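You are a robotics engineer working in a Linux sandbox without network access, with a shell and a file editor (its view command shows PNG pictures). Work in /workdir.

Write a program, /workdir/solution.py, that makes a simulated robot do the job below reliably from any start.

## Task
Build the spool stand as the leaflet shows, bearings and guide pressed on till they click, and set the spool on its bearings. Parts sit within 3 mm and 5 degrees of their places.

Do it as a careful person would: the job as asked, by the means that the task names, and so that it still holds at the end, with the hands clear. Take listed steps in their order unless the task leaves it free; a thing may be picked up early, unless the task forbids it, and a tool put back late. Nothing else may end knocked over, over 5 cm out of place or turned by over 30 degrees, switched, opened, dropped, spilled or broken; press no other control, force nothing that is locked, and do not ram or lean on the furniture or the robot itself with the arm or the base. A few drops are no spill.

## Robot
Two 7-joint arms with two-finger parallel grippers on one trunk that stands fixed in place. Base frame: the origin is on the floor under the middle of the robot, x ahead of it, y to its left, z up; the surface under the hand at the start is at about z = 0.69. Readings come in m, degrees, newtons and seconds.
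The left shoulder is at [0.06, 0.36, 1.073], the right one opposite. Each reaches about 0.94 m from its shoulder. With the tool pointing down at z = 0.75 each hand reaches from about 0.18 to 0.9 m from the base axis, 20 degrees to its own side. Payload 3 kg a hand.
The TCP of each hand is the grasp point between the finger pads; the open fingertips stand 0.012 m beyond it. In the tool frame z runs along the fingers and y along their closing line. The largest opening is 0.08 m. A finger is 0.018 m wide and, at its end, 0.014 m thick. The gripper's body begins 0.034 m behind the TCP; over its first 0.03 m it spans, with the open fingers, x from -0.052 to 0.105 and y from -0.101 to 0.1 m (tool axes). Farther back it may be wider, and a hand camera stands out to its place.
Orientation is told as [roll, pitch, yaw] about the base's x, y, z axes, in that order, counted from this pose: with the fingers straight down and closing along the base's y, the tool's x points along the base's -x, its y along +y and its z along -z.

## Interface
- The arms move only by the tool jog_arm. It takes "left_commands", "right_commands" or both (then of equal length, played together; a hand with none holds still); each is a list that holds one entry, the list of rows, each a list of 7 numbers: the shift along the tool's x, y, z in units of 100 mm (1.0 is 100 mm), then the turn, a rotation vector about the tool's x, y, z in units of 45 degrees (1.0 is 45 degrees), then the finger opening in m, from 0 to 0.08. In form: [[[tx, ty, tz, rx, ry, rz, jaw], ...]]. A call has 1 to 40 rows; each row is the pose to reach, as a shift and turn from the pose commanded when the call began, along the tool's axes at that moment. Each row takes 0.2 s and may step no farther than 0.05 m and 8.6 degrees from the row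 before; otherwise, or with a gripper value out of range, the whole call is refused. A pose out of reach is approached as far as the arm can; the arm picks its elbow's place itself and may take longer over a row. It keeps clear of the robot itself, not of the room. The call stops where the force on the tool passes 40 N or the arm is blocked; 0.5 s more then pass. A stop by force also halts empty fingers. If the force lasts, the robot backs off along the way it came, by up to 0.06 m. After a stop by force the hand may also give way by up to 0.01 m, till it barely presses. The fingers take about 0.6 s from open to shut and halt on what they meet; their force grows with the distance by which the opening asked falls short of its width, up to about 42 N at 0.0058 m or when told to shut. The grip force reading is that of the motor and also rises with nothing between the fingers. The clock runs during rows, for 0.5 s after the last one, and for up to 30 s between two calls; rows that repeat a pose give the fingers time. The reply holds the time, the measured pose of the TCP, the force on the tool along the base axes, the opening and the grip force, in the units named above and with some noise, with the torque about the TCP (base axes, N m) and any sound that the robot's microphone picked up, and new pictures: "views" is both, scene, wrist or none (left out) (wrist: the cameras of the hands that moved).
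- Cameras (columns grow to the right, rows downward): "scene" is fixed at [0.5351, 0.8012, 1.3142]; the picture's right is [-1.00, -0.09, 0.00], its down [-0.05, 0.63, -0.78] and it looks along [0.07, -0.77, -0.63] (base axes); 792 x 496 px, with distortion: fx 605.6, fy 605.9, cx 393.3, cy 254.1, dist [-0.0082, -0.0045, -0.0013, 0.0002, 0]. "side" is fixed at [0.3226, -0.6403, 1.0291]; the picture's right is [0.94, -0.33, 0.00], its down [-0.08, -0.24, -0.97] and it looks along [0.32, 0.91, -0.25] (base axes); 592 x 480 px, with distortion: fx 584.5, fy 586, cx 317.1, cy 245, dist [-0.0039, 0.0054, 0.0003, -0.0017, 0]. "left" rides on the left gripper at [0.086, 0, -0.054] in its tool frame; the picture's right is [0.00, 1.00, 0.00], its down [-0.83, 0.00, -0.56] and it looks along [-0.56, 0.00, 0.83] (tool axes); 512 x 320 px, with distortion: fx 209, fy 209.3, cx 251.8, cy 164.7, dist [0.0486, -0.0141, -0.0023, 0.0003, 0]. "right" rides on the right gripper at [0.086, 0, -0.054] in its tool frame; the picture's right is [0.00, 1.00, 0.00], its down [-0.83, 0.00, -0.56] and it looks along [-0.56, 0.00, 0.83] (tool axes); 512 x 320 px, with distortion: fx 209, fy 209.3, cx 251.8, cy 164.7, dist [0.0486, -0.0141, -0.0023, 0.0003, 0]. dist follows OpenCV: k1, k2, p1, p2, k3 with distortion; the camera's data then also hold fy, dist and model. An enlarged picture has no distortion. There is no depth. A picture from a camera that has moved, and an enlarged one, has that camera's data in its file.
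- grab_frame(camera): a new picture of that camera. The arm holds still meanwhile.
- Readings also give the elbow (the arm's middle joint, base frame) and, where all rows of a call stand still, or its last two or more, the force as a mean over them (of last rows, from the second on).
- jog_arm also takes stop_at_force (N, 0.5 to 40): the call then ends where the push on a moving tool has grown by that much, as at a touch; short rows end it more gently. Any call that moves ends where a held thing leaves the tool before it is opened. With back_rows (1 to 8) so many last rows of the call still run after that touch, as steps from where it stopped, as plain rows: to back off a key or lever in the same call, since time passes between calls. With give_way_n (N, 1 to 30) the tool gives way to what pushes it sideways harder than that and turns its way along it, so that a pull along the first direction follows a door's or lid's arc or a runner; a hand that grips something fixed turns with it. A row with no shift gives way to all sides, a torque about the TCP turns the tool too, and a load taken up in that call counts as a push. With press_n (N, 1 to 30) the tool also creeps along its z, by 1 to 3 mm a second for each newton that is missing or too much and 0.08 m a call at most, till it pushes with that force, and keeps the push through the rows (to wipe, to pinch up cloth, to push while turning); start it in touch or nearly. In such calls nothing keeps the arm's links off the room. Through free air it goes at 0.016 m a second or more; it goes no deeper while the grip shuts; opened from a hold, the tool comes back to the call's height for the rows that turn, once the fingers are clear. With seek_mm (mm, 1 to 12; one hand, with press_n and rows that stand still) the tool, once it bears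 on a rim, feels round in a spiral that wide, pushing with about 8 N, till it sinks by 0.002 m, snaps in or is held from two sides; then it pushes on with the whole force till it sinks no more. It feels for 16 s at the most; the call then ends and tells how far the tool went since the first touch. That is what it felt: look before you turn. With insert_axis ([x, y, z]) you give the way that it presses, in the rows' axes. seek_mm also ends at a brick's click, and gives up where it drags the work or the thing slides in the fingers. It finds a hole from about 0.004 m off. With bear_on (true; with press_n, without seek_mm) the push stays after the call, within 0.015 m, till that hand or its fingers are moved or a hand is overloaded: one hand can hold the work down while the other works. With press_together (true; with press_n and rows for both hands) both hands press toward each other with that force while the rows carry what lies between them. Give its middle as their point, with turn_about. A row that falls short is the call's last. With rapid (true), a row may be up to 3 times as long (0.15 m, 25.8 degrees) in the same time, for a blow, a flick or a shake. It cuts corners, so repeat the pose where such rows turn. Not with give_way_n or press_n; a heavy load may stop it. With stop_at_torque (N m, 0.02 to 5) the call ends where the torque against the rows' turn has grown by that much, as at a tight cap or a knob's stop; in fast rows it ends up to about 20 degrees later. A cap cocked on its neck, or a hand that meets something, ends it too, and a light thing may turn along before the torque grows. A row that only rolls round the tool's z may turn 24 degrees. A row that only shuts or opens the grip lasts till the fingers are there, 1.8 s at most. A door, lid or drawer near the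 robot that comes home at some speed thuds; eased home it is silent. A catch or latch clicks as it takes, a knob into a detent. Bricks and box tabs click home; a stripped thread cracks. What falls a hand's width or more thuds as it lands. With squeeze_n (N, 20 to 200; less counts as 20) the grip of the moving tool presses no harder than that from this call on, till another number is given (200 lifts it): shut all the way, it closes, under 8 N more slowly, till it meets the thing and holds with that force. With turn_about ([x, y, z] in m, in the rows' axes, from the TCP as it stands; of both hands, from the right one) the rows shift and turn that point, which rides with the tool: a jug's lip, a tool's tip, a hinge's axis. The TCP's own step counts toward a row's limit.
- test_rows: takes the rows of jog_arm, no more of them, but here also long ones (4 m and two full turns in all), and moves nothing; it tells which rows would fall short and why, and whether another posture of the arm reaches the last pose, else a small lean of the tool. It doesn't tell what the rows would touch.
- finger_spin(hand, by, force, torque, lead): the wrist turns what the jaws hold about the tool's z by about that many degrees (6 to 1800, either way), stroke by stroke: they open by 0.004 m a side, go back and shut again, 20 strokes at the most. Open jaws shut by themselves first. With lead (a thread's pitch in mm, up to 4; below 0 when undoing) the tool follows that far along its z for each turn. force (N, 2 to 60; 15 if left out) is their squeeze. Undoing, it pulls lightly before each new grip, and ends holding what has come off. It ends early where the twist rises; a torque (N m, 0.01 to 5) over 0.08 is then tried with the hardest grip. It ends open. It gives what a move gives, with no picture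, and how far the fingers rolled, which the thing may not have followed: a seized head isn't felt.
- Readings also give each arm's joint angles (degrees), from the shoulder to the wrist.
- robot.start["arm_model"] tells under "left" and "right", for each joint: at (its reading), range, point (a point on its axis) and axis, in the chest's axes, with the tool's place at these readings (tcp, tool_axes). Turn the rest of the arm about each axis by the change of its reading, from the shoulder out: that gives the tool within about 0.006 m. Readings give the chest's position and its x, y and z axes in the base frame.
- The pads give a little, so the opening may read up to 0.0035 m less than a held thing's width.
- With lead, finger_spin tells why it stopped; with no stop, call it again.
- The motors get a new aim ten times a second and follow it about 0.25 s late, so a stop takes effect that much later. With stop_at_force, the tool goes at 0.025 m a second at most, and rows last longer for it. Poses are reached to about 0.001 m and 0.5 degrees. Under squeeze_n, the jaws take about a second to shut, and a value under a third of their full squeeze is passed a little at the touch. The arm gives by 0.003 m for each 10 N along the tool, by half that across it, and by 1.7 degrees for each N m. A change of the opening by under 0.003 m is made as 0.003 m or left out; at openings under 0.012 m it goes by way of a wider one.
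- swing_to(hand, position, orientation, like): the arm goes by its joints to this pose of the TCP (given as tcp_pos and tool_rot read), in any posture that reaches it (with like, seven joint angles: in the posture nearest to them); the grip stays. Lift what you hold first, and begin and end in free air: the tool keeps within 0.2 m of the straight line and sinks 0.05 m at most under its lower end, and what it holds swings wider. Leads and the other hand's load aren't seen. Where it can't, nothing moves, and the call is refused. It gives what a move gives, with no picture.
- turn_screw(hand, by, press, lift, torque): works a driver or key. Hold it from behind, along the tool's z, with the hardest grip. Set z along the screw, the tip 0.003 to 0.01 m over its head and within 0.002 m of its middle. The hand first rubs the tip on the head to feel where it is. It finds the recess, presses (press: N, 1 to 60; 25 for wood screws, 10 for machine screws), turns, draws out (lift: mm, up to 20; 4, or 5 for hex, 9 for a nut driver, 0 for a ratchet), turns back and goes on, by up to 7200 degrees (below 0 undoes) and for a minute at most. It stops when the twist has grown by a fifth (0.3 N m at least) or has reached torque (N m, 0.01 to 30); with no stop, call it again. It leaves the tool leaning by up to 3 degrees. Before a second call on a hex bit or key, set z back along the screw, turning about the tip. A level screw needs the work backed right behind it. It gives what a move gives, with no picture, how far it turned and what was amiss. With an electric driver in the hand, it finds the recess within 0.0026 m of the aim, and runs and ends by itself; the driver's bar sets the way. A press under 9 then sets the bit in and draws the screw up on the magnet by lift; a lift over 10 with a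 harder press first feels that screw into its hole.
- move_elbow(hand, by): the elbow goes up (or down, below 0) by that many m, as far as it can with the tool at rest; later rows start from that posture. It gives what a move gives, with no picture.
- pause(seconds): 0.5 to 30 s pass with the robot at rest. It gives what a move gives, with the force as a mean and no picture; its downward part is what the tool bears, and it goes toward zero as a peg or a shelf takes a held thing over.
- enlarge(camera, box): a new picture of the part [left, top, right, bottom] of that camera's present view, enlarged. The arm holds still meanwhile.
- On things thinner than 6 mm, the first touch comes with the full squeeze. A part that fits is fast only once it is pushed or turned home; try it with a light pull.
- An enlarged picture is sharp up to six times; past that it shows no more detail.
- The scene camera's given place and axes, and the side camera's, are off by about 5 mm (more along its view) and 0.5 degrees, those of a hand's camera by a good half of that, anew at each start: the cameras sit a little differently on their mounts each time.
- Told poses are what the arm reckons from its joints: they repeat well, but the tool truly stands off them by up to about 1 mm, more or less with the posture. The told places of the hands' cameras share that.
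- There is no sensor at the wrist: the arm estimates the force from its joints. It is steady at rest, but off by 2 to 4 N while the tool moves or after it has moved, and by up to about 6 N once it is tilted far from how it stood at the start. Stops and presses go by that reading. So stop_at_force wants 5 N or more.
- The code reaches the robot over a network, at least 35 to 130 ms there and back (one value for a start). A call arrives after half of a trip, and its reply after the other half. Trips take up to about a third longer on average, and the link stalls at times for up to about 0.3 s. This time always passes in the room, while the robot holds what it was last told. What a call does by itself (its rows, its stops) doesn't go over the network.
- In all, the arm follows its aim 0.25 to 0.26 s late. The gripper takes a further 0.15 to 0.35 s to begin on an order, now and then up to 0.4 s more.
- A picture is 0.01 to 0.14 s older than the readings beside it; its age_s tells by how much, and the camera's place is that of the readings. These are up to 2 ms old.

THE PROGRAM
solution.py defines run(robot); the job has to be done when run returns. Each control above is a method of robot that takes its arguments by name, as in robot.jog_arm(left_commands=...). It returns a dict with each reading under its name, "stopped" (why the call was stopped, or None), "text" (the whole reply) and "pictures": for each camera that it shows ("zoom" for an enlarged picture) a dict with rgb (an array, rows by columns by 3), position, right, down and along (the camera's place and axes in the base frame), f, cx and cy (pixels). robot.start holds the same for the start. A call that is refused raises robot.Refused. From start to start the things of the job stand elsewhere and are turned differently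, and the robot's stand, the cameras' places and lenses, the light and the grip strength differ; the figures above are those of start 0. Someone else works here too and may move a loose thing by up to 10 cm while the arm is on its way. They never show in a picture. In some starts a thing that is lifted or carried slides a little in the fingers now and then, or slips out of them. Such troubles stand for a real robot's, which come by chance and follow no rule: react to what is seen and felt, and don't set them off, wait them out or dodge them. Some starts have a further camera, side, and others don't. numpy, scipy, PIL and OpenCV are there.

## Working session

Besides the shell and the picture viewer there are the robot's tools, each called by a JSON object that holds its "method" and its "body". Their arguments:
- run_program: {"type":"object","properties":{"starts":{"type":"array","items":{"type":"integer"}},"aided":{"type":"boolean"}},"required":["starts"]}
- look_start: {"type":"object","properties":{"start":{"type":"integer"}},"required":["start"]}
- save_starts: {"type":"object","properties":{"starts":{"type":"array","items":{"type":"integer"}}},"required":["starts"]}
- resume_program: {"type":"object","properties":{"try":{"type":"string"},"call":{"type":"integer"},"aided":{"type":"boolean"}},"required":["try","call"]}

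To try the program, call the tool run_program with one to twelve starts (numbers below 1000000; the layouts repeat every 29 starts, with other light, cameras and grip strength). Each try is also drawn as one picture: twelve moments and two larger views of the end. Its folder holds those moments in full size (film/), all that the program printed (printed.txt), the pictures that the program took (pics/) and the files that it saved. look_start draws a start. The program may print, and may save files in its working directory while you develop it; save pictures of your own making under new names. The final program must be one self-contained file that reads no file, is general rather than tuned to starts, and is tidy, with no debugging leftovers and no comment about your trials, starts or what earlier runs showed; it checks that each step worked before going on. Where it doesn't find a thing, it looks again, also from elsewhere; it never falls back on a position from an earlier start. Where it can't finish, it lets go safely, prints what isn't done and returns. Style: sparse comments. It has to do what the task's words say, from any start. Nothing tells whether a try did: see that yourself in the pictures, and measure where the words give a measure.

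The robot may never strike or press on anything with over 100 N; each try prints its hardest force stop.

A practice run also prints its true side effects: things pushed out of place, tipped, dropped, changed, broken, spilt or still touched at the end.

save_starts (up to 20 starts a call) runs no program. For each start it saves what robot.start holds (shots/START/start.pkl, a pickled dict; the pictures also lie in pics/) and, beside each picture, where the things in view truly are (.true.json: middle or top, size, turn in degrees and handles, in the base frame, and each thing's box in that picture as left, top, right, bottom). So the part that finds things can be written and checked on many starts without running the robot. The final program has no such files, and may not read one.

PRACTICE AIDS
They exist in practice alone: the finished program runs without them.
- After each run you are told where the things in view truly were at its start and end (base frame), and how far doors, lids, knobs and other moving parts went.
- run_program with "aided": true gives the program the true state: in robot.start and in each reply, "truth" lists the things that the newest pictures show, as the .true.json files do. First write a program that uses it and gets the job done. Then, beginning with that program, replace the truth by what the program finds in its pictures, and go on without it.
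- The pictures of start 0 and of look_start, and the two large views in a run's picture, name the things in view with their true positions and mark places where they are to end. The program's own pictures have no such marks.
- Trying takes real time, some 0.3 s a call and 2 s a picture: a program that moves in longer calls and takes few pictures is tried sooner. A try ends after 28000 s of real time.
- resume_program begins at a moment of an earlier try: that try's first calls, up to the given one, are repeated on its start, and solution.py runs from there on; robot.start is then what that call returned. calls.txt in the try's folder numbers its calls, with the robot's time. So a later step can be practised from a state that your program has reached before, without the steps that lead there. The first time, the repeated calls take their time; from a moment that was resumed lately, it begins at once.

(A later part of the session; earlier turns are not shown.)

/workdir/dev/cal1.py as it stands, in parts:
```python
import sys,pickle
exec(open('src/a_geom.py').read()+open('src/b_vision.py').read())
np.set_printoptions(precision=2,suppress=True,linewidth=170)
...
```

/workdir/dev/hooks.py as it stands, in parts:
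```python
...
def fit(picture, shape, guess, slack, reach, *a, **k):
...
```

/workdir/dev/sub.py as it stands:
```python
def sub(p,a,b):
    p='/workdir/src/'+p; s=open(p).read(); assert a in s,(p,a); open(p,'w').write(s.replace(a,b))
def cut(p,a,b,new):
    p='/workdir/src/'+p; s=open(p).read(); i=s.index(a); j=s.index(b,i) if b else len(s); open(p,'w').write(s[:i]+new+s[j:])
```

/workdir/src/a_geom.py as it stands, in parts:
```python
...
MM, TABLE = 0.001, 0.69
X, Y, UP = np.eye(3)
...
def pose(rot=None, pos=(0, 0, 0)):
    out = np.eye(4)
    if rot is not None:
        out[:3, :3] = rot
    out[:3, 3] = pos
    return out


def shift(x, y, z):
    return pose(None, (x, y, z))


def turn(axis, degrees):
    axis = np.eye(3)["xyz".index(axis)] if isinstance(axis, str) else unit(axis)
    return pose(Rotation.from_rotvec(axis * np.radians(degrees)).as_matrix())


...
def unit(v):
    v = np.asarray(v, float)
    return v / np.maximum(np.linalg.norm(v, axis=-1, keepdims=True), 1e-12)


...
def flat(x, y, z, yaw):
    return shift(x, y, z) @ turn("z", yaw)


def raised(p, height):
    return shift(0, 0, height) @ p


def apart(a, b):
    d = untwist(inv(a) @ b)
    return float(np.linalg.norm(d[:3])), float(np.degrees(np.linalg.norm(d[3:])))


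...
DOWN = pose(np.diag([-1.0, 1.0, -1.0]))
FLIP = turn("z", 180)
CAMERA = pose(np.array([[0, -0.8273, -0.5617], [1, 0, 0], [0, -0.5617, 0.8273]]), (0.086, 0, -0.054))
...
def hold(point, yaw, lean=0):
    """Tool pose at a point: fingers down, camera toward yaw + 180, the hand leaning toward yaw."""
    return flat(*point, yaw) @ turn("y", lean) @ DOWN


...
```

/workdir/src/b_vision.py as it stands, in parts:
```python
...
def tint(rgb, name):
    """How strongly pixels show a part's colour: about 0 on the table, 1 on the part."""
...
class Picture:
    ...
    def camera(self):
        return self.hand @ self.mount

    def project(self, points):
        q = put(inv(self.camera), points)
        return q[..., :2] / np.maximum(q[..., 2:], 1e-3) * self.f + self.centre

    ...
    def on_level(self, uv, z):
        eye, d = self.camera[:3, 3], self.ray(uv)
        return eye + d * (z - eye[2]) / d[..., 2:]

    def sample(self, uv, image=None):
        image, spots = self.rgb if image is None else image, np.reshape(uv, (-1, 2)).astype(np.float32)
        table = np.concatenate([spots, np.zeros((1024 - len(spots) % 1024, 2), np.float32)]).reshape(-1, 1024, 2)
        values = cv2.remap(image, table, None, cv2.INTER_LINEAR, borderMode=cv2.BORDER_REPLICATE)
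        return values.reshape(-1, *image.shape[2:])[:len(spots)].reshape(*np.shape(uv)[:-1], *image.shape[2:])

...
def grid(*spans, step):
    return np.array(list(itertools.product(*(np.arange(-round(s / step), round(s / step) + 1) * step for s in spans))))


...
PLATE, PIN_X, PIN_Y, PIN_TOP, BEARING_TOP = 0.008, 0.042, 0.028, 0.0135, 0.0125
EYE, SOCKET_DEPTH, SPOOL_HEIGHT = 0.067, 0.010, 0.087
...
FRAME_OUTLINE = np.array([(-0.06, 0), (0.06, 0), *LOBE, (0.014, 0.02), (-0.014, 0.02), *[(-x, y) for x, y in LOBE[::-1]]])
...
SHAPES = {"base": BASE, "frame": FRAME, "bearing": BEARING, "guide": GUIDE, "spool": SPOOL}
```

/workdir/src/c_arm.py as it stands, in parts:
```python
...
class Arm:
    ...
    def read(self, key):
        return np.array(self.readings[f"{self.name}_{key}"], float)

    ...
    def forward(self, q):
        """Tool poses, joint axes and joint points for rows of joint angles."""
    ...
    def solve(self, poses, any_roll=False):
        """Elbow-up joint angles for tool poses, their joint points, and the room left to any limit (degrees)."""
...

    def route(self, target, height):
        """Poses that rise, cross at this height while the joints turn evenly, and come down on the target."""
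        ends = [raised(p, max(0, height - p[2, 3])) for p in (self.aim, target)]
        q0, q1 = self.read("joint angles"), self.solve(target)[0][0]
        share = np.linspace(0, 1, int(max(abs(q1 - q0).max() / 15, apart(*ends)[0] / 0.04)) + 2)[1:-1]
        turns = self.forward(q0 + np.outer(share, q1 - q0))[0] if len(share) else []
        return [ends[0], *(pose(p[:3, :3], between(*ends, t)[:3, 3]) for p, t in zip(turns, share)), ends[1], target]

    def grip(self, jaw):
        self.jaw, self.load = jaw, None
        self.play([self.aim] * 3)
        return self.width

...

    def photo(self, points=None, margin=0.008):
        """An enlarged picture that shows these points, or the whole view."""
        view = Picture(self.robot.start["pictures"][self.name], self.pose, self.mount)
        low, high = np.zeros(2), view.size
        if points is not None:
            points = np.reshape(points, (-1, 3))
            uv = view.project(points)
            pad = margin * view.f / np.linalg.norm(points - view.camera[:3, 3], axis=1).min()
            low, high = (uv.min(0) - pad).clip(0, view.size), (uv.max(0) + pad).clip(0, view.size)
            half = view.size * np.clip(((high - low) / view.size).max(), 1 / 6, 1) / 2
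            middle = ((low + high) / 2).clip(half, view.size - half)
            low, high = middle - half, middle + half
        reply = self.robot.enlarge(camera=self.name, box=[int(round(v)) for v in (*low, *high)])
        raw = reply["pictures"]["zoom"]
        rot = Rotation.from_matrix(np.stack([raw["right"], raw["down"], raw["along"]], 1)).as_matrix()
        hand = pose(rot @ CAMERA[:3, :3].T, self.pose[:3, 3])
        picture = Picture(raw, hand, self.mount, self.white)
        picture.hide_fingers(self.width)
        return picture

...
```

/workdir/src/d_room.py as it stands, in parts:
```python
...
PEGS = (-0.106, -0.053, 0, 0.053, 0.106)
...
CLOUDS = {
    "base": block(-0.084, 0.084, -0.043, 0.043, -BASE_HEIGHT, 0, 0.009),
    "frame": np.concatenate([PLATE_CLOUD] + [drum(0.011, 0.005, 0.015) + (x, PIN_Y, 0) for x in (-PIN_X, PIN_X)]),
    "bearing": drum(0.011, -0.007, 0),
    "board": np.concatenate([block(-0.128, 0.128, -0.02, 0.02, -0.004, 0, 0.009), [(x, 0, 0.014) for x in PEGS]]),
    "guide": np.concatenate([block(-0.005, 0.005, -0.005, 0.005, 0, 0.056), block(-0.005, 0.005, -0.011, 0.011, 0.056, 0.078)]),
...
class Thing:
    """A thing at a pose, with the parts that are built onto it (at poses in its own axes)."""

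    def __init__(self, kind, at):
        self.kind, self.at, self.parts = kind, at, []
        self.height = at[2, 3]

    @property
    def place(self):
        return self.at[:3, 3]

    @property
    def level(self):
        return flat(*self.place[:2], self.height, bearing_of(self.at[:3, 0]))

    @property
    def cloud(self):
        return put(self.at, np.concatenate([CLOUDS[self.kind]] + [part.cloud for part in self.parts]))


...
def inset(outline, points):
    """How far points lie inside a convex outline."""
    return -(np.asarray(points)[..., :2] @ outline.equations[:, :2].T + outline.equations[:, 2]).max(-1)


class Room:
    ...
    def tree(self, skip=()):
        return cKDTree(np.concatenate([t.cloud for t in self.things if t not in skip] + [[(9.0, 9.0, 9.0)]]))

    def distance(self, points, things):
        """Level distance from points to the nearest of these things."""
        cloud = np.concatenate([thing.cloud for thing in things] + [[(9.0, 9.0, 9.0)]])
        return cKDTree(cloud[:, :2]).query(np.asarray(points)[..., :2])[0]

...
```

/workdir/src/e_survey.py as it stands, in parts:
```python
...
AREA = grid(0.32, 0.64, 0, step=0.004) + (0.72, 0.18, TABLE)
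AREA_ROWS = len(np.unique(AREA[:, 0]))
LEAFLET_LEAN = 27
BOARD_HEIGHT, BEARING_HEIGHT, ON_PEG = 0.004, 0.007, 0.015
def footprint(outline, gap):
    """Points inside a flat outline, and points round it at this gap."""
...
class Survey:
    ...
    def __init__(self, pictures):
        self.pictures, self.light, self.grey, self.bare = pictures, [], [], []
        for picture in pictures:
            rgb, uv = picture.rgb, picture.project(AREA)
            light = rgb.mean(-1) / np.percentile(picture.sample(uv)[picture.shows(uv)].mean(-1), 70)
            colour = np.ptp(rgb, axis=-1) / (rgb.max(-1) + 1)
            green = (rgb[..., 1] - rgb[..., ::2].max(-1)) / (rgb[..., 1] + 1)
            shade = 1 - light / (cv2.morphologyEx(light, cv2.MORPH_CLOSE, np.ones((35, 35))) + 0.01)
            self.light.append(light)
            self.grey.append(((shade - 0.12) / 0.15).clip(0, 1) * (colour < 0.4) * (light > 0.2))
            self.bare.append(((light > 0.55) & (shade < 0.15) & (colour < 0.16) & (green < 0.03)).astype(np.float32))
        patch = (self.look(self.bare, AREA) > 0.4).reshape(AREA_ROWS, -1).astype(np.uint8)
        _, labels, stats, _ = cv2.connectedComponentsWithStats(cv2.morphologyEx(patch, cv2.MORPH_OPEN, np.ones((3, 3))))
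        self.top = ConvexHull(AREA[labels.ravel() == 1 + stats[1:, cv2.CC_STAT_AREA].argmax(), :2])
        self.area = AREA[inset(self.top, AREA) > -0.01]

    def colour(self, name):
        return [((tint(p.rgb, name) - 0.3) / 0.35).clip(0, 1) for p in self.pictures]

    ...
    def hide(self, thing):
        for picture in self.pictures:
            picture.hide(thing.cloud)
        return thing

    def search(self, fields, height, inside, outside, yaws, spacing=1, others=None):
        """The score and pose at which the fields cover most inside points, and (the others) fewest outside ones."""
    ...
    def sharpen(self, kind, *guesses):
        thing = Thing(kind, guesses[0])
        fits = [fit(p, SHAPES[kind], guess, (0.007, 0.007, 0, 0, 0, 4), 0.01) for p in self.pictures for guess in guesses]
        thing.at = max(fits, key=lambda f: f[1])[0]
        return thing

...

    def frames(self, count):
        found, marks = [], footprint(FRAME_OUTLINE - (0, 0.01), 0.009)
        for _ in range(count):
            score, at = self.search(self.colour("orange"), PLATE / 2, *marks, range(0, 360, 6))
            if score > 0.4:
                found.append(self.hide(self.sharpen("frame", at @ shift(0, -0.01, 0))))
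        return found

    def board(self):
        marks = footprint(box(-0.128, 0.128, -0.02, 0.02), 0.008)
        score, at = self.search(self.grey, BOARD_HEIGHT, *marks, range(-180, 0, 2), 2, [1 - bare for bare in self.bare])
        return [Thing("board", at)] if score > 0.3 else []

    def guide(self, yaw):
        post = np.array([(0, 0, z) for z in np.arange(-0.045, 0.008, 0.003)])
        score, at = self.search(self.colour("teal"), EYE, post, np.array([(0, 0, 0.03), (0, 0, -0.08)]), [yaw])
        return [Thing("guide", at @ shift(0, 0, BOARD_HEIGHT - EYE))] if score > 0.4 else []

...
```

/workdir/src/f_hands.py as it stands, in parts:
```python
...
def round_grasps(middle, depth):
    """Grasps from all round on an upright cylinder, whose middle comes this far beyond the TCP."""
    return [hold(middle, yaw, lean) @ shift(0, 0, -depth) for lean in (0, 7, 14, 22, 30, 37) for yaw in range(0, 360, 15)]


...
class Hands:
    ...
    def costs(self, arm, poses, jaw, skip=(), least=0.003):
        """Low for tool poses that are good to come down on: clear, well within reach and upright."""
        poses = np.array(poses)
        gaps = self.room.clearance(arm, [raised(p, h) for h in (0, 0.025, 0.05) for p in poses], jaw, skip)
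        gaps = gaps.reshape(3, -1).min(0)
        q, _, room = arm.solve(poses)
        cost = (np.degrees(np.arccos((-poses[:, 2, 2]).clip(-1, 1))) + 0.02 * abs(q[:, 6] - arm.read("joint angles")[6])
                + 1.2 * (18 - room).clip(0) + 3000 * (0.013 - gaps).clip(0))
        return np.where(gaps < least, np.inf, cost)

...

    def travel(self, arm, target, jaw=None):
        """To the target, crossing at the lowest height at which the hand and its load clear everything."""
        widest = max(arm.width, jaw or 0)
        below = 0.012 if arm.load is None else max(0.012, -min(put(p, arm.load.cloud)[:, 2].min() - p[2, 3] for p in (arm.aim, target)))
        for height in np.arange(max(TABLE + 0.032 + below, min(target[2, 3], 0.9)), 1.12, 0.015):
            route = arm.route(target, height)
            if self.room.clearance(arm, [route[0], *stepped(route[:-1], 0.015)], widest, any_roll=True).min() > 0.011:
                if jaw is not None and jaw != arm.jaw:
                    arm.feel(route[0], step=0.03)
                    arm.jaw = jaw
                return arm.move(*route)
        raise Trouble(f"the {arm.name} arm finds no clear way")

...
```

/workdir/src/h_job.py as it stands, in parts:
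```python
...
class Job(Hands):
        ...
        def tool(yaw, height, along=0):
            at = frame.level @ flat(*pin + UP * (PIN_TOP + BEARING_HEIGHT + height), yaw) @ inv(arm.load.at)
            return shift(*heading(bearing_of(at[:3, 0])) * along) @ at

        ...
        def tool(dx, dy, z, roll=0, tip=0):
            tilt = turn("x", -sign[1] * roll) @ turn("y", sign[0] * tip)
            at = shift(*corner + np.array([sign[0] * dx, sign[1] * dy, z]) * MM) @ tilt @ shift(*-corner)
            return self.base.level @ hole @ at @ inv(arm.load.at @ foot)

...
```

View /tmp/m.png

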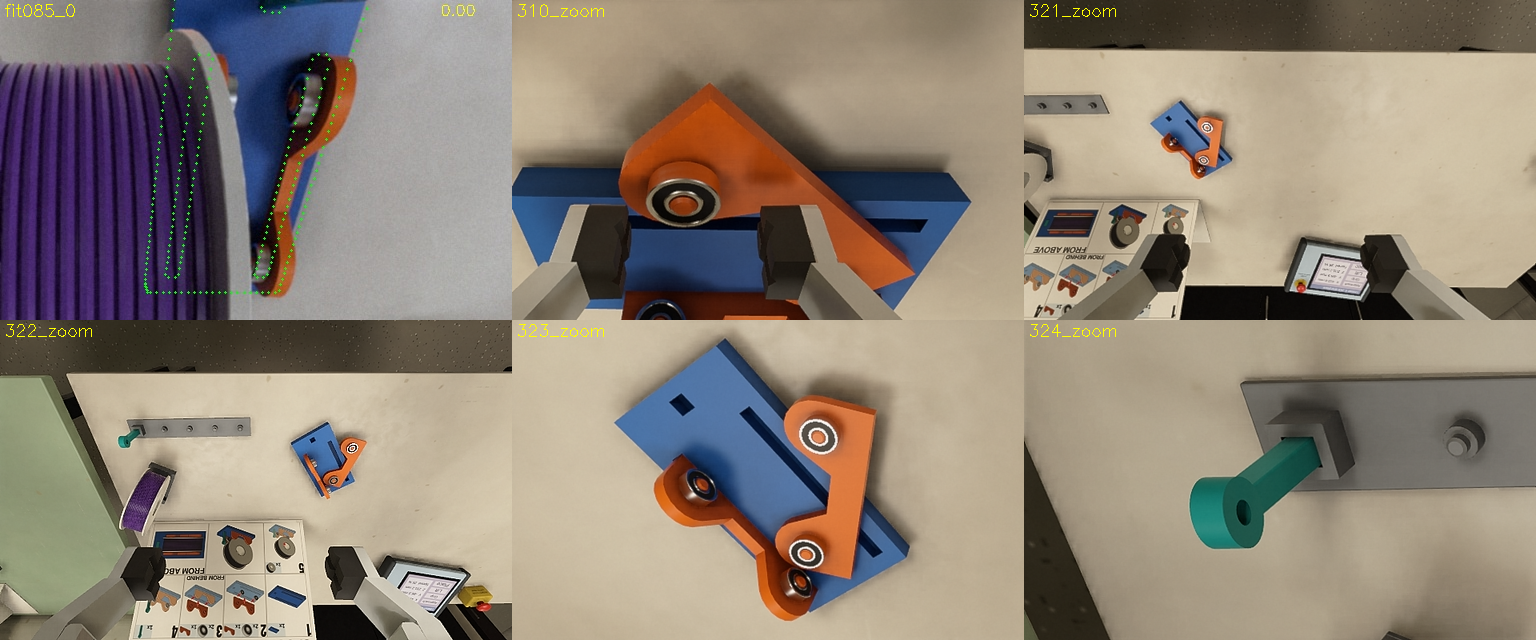

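```bash
cd /workdir/dev; cp -r ../src /tmp/src_027; python3 - <<'E'
from sub import *
# ---- geometry
sub('a_geom.py','''def apart(a, b):''','''def drawn_off(tool, height):
    """The tool this much higher, on a way that keeps its pads in their planes."""
    way = UP - tool[:3, 1] * tool[2, 1]
    return shift(*way * height / max(way[2], 0.3)) @ tool


def tilt_of(p):
    return np.degrees(np.arccos(np.clip(p[..., 2, 2], -1, 1)))


def apart(a, b):''')
sub('a_geom.py','FLIP = turn("z", 180)','FLIP, OVER = turn("z", 180), turn("y", 180)')
# ---- arm
cut('c_arm.py','    def route(','    def grip(','''    def track(self, target):
        """Close poses on the straight way to the target, turned as by evenly turning joints."""
        q0, q1 = self.read("joint angles"), self.solve(target)[0][0]
        share = np.linspace(0, 1, int(max(abs(q1 - q0).max() / 5, apart(self.aim, target)[0] / 0.018)) + 2)
        poses = self.forward(q0 + np.outer(share, q1 - q0))[0]
        poses[0], poses[-1] = self.aim, target
        poses[:, :3, 3] = np.linspace(self.aim[:3, 3], target[:3, 3], len(poses))
        return poses

''')
# ---- room
sub('d_room.py','''    """A thing at a pose, with the parts that are built onto it (at poses in its own axes)."""

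    def __init__(self, kind, at):
        self.kind, self.at, self.parts = kind, at, []
        self.height = at[2, 3]
''','''    """A thing at a pose, with the parts that are built onto it (at poses in its own axes).

    Unless it is askew, it is known to rest level at its first height."""

    def __init__(self, kind, at, askew=False):
        self.kind, self.at, self.askew, self.parts = kind, at, askew, []
        self.height = at[2, 3]
''')
sub('d_room.py','''        return flat(*self.place[:2]''','''        return self.at if self.askew else flat(*self.place[:2]''')
sub('d_room.py','''        return cKDTree(np.concatenate([t.cloud for t in self.things if t not in skip] + [[(9.0, 9.0, 9.0)]]))
''','''        """The points of all things but these, and but what they rest on."""
        points = np.concatenate([t.cloud for t in self.things if t not in skip] + [[(9.0, 9.0, 9.0)]])
        return cKDTree(points[points[:, 2] > min((t.cloud[:, 2].min() + 0.003 for t in skip), default=0)])
''')
sub('d_room.py','[(x, 0, 0.014) for x in PEGS]]),','[(x, 0, 0.014) for x in PEGS]]),')
# ---- survey
cut('e_survey.py','    def frames(self','    def board(','''    def patch(self, kind):
        """Where a part's colour shows, whatever its pose."""
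        score, at = self.search(self.colour(SHAPES[kind].colour), 0.012, grid(0.012, 0.012, 0, step=0.004), UP[None], [0])
        return [self.hide(Thing(kind, at @ shift(*-CLOUDS[kind].mean(0)), askew=True))] if score > 0.2 else []

    def frames(self, count):
        found, marks = [], footprint(FRAME_OUTLINE - (0, 0.01), 0.009)
        for _ in range(count):
            score, at = self.search(self.colour("orange"), PLATE / 2, *marks, range(0, 360, 6))
            found += [self.hide(self.sharpen("frame", at @ shift(0, -0.01, 0)))] if score > 0.4 else self.patch("frame")
        return found

''')
cut('e_survey.py','        return [Thing("guide", at @',None,'''        return [Thing("guide", at @ shift(0, 0, BOARD_HEIGHT - EYE))] if score > 0.6 else self.patch("guide")


def any_pose(picture, kind):
    """The pose of a part that may have fallen anyhow, and the share of its edges that agree."""
    shape, random = SHAPES[kind], np.random.default_rng(0)
    coloured = cv2.blur(tint(picture.rgb, shape.colour), (3, 3)) > 0.5
    mask = cv2.morphologyEx((coloured & (picture.hidden == 0)).astype(np.uint8), cv2.MORPH_OPEN, np.ones((5, 5)))
    if mask.sum() < 200:
        return None, 0.0
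    rim = np.concatenate(cv2.findContours(mask, cv2.RETR_EXTERNAL, cv2.CHAIN_APPROX_NONE)[0])[:, 0]
    rim = rim[np.linspace(0, len(rim) - 1, 60).astype(int)].astype(np.float32)
    off = cv2.distanceTransform(1 - (mask | picture.hidden), cv2.DIST_L2, 3)
    points = shape.points(np.eye(4))
    middle = points.mean(0)
    points = (points - middle)[np.linspace(0, len(points) - 1, 110).astype(int)]
    centre = np.argwhere(mask).mean(0)[::-1]
    far = 0.012 * picture.f / (picture.camera[2, 3] - TABLE)

    def costs(turns, places):
        world = np.einsum("nij,pj->npi", turns.as_matrix(), points) + places[:, None]
        uv = picture.project(world).astype(np.float32)
        missed = np.sqrt(sum((uv[:, :, None, k] - rim[:, k]) ** 2 for k in range(2)).min(1))
        aloft = (abs(world[..., 2].min(1) - TABLE - 0.008) - 0.01).clip(0)
        return (picture.sample(uv, off).clip(0, far).mean(1) + missed.clip(0, far).mean(1)) / far + 20 * aloft

    turns = Rotation.from_quat(random.normal(size=(3000, 4)))
    heights = TABLE + 0.008 - (turns.as_matrix()[:, 2] @ points.T).min(1)
    places = picture.on_level(centre, heights[:, None])
    best = np.argsort(costs(turns, places))[:40]
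    for spread in np.geomspace(1, 0.15, 12):
        again = np.repeat(best, 25)
        noise = random.normal(size=(len(again), 6)) * spread * (np.arange(len(again)) % 25 > 0)[:, None]
        turns, places = Rotation.from_rotvec(noise[:, 3:] * 0.15) * turns[again], places[again] + noise[:, :3] * 0.005
        cost = costs(turns, places).reshape(-1, 25)
        best = (np.arange(len(cost)) * 25 + cost.argmin(1))[np.argsort(cost.min(1))]
    guesses = [pose(turns[k].as_matrix(), places[k]) @ shift(*-middle) for k in best[:16]]
    return max((fit(picture, shape, guess, (0.006, 0.006, 0.006, 8, 8, 8), 0.004) for guess in guesses), key=lambda f: f[1])
''')
sub('e_survey.py','AREA_ROWS = len(np.unique(AREA[:, 0]))\n','')
sub('e_survey.py','.reshape(AREA_ROWS, -1)','.reshape(len(np.unique(AREA[:, 0])), -1)')
# ---- hands
sub('f_hands.py','''    return [hold(middle, yaw, lean) @ shift(0, 0, -depth) for lean in (0, 7, 14, 22, 30, 37) for yaw in range(0, 360, 15)]''',
'''    return [hold(middle, yaw, lean) @ shift(0.0075 * np.sin(np.radians(lean)), 0, -depth)
            for lean in (0, 7, 14, 22, 30, 37) for yaw in range(0, 360, 15)]''')
sub('f_hands.py','[raised(p, h) for h in (0, 0.025, 0.05) for p in poses]','[drawn_off(p, h) for h in (0, 0.025, 0.05) for p in poses]')
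sub('f_hands.py','''        cost = (np.degrees(np.arccos((-poses[:, 2, 2]).clip(-1, 1))) + 0.02''','''        cost = (180 - tilt_of(poses) + 0.02''')
cut('f_hands.py','    def travel(','    def photo(','''    def detours(self, arm, track):
        """Bent versions of a track; first those that carry the load over bare table, well within its edges."""
        along = np.linspace(0, np.pi, len(track))
        aside = np.cross(UP, unit((track[-1] - track[0])[:3, 3] * (1, 1, 0)))
        ways = np.array([track[:, :3, 3] + np.outer(a * np.sin(along) + b * np.sin(2 * along), aside)
                         for a, b in grid(0.2, 0.08, step=0.04)])
        room = 0.03 + np.ptp(CLOUDS[arm.load.kind], axis=0).max() / 2
        risk = ((room - self.room.distance(ways, self.room.things)).clip(0) + 3 * (room + 0.03 - inset(self.room.top, ways)).clip(0)
                + 3 * (np.linalg.norm((ways - arm.shoulder)[..., :2], axis=-1) - 0.76).clip(0))
        lengths = np.linalg.norm(np.diff(ways, axis=1), axis=-1)
        order = np.argsort((lengths * (1 + 60 * (risk[:, 1:] + risk[:, :-1]))).sum(1))
        return [np.array([pose(p[:3, :3], place) for p, place in zip(track, way)]) for way in ways[order[:2]]]

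    def over_things(self, arm, track, jaw):
        """The track at heights that clear everything, or None. A load is kept low."""
        track = track.copy()
        heights = track[:, 2, 3]
        if arm.load:
            heights[:] = TABLE + 0.02 - (track[:, 2, :3] @ arm.load.cloud.T).min(1)
        else:
            heights[:] = np.maximum(heights, np.clip(heights[-1], TABLE + 0.044, 0.9))
        heights[[0, -1]] = np.maximum(heights[[0, -1]], (arm.aim[2, 3], self.goal))
        return track

''')
E
echo
```

```text
(no output)
```

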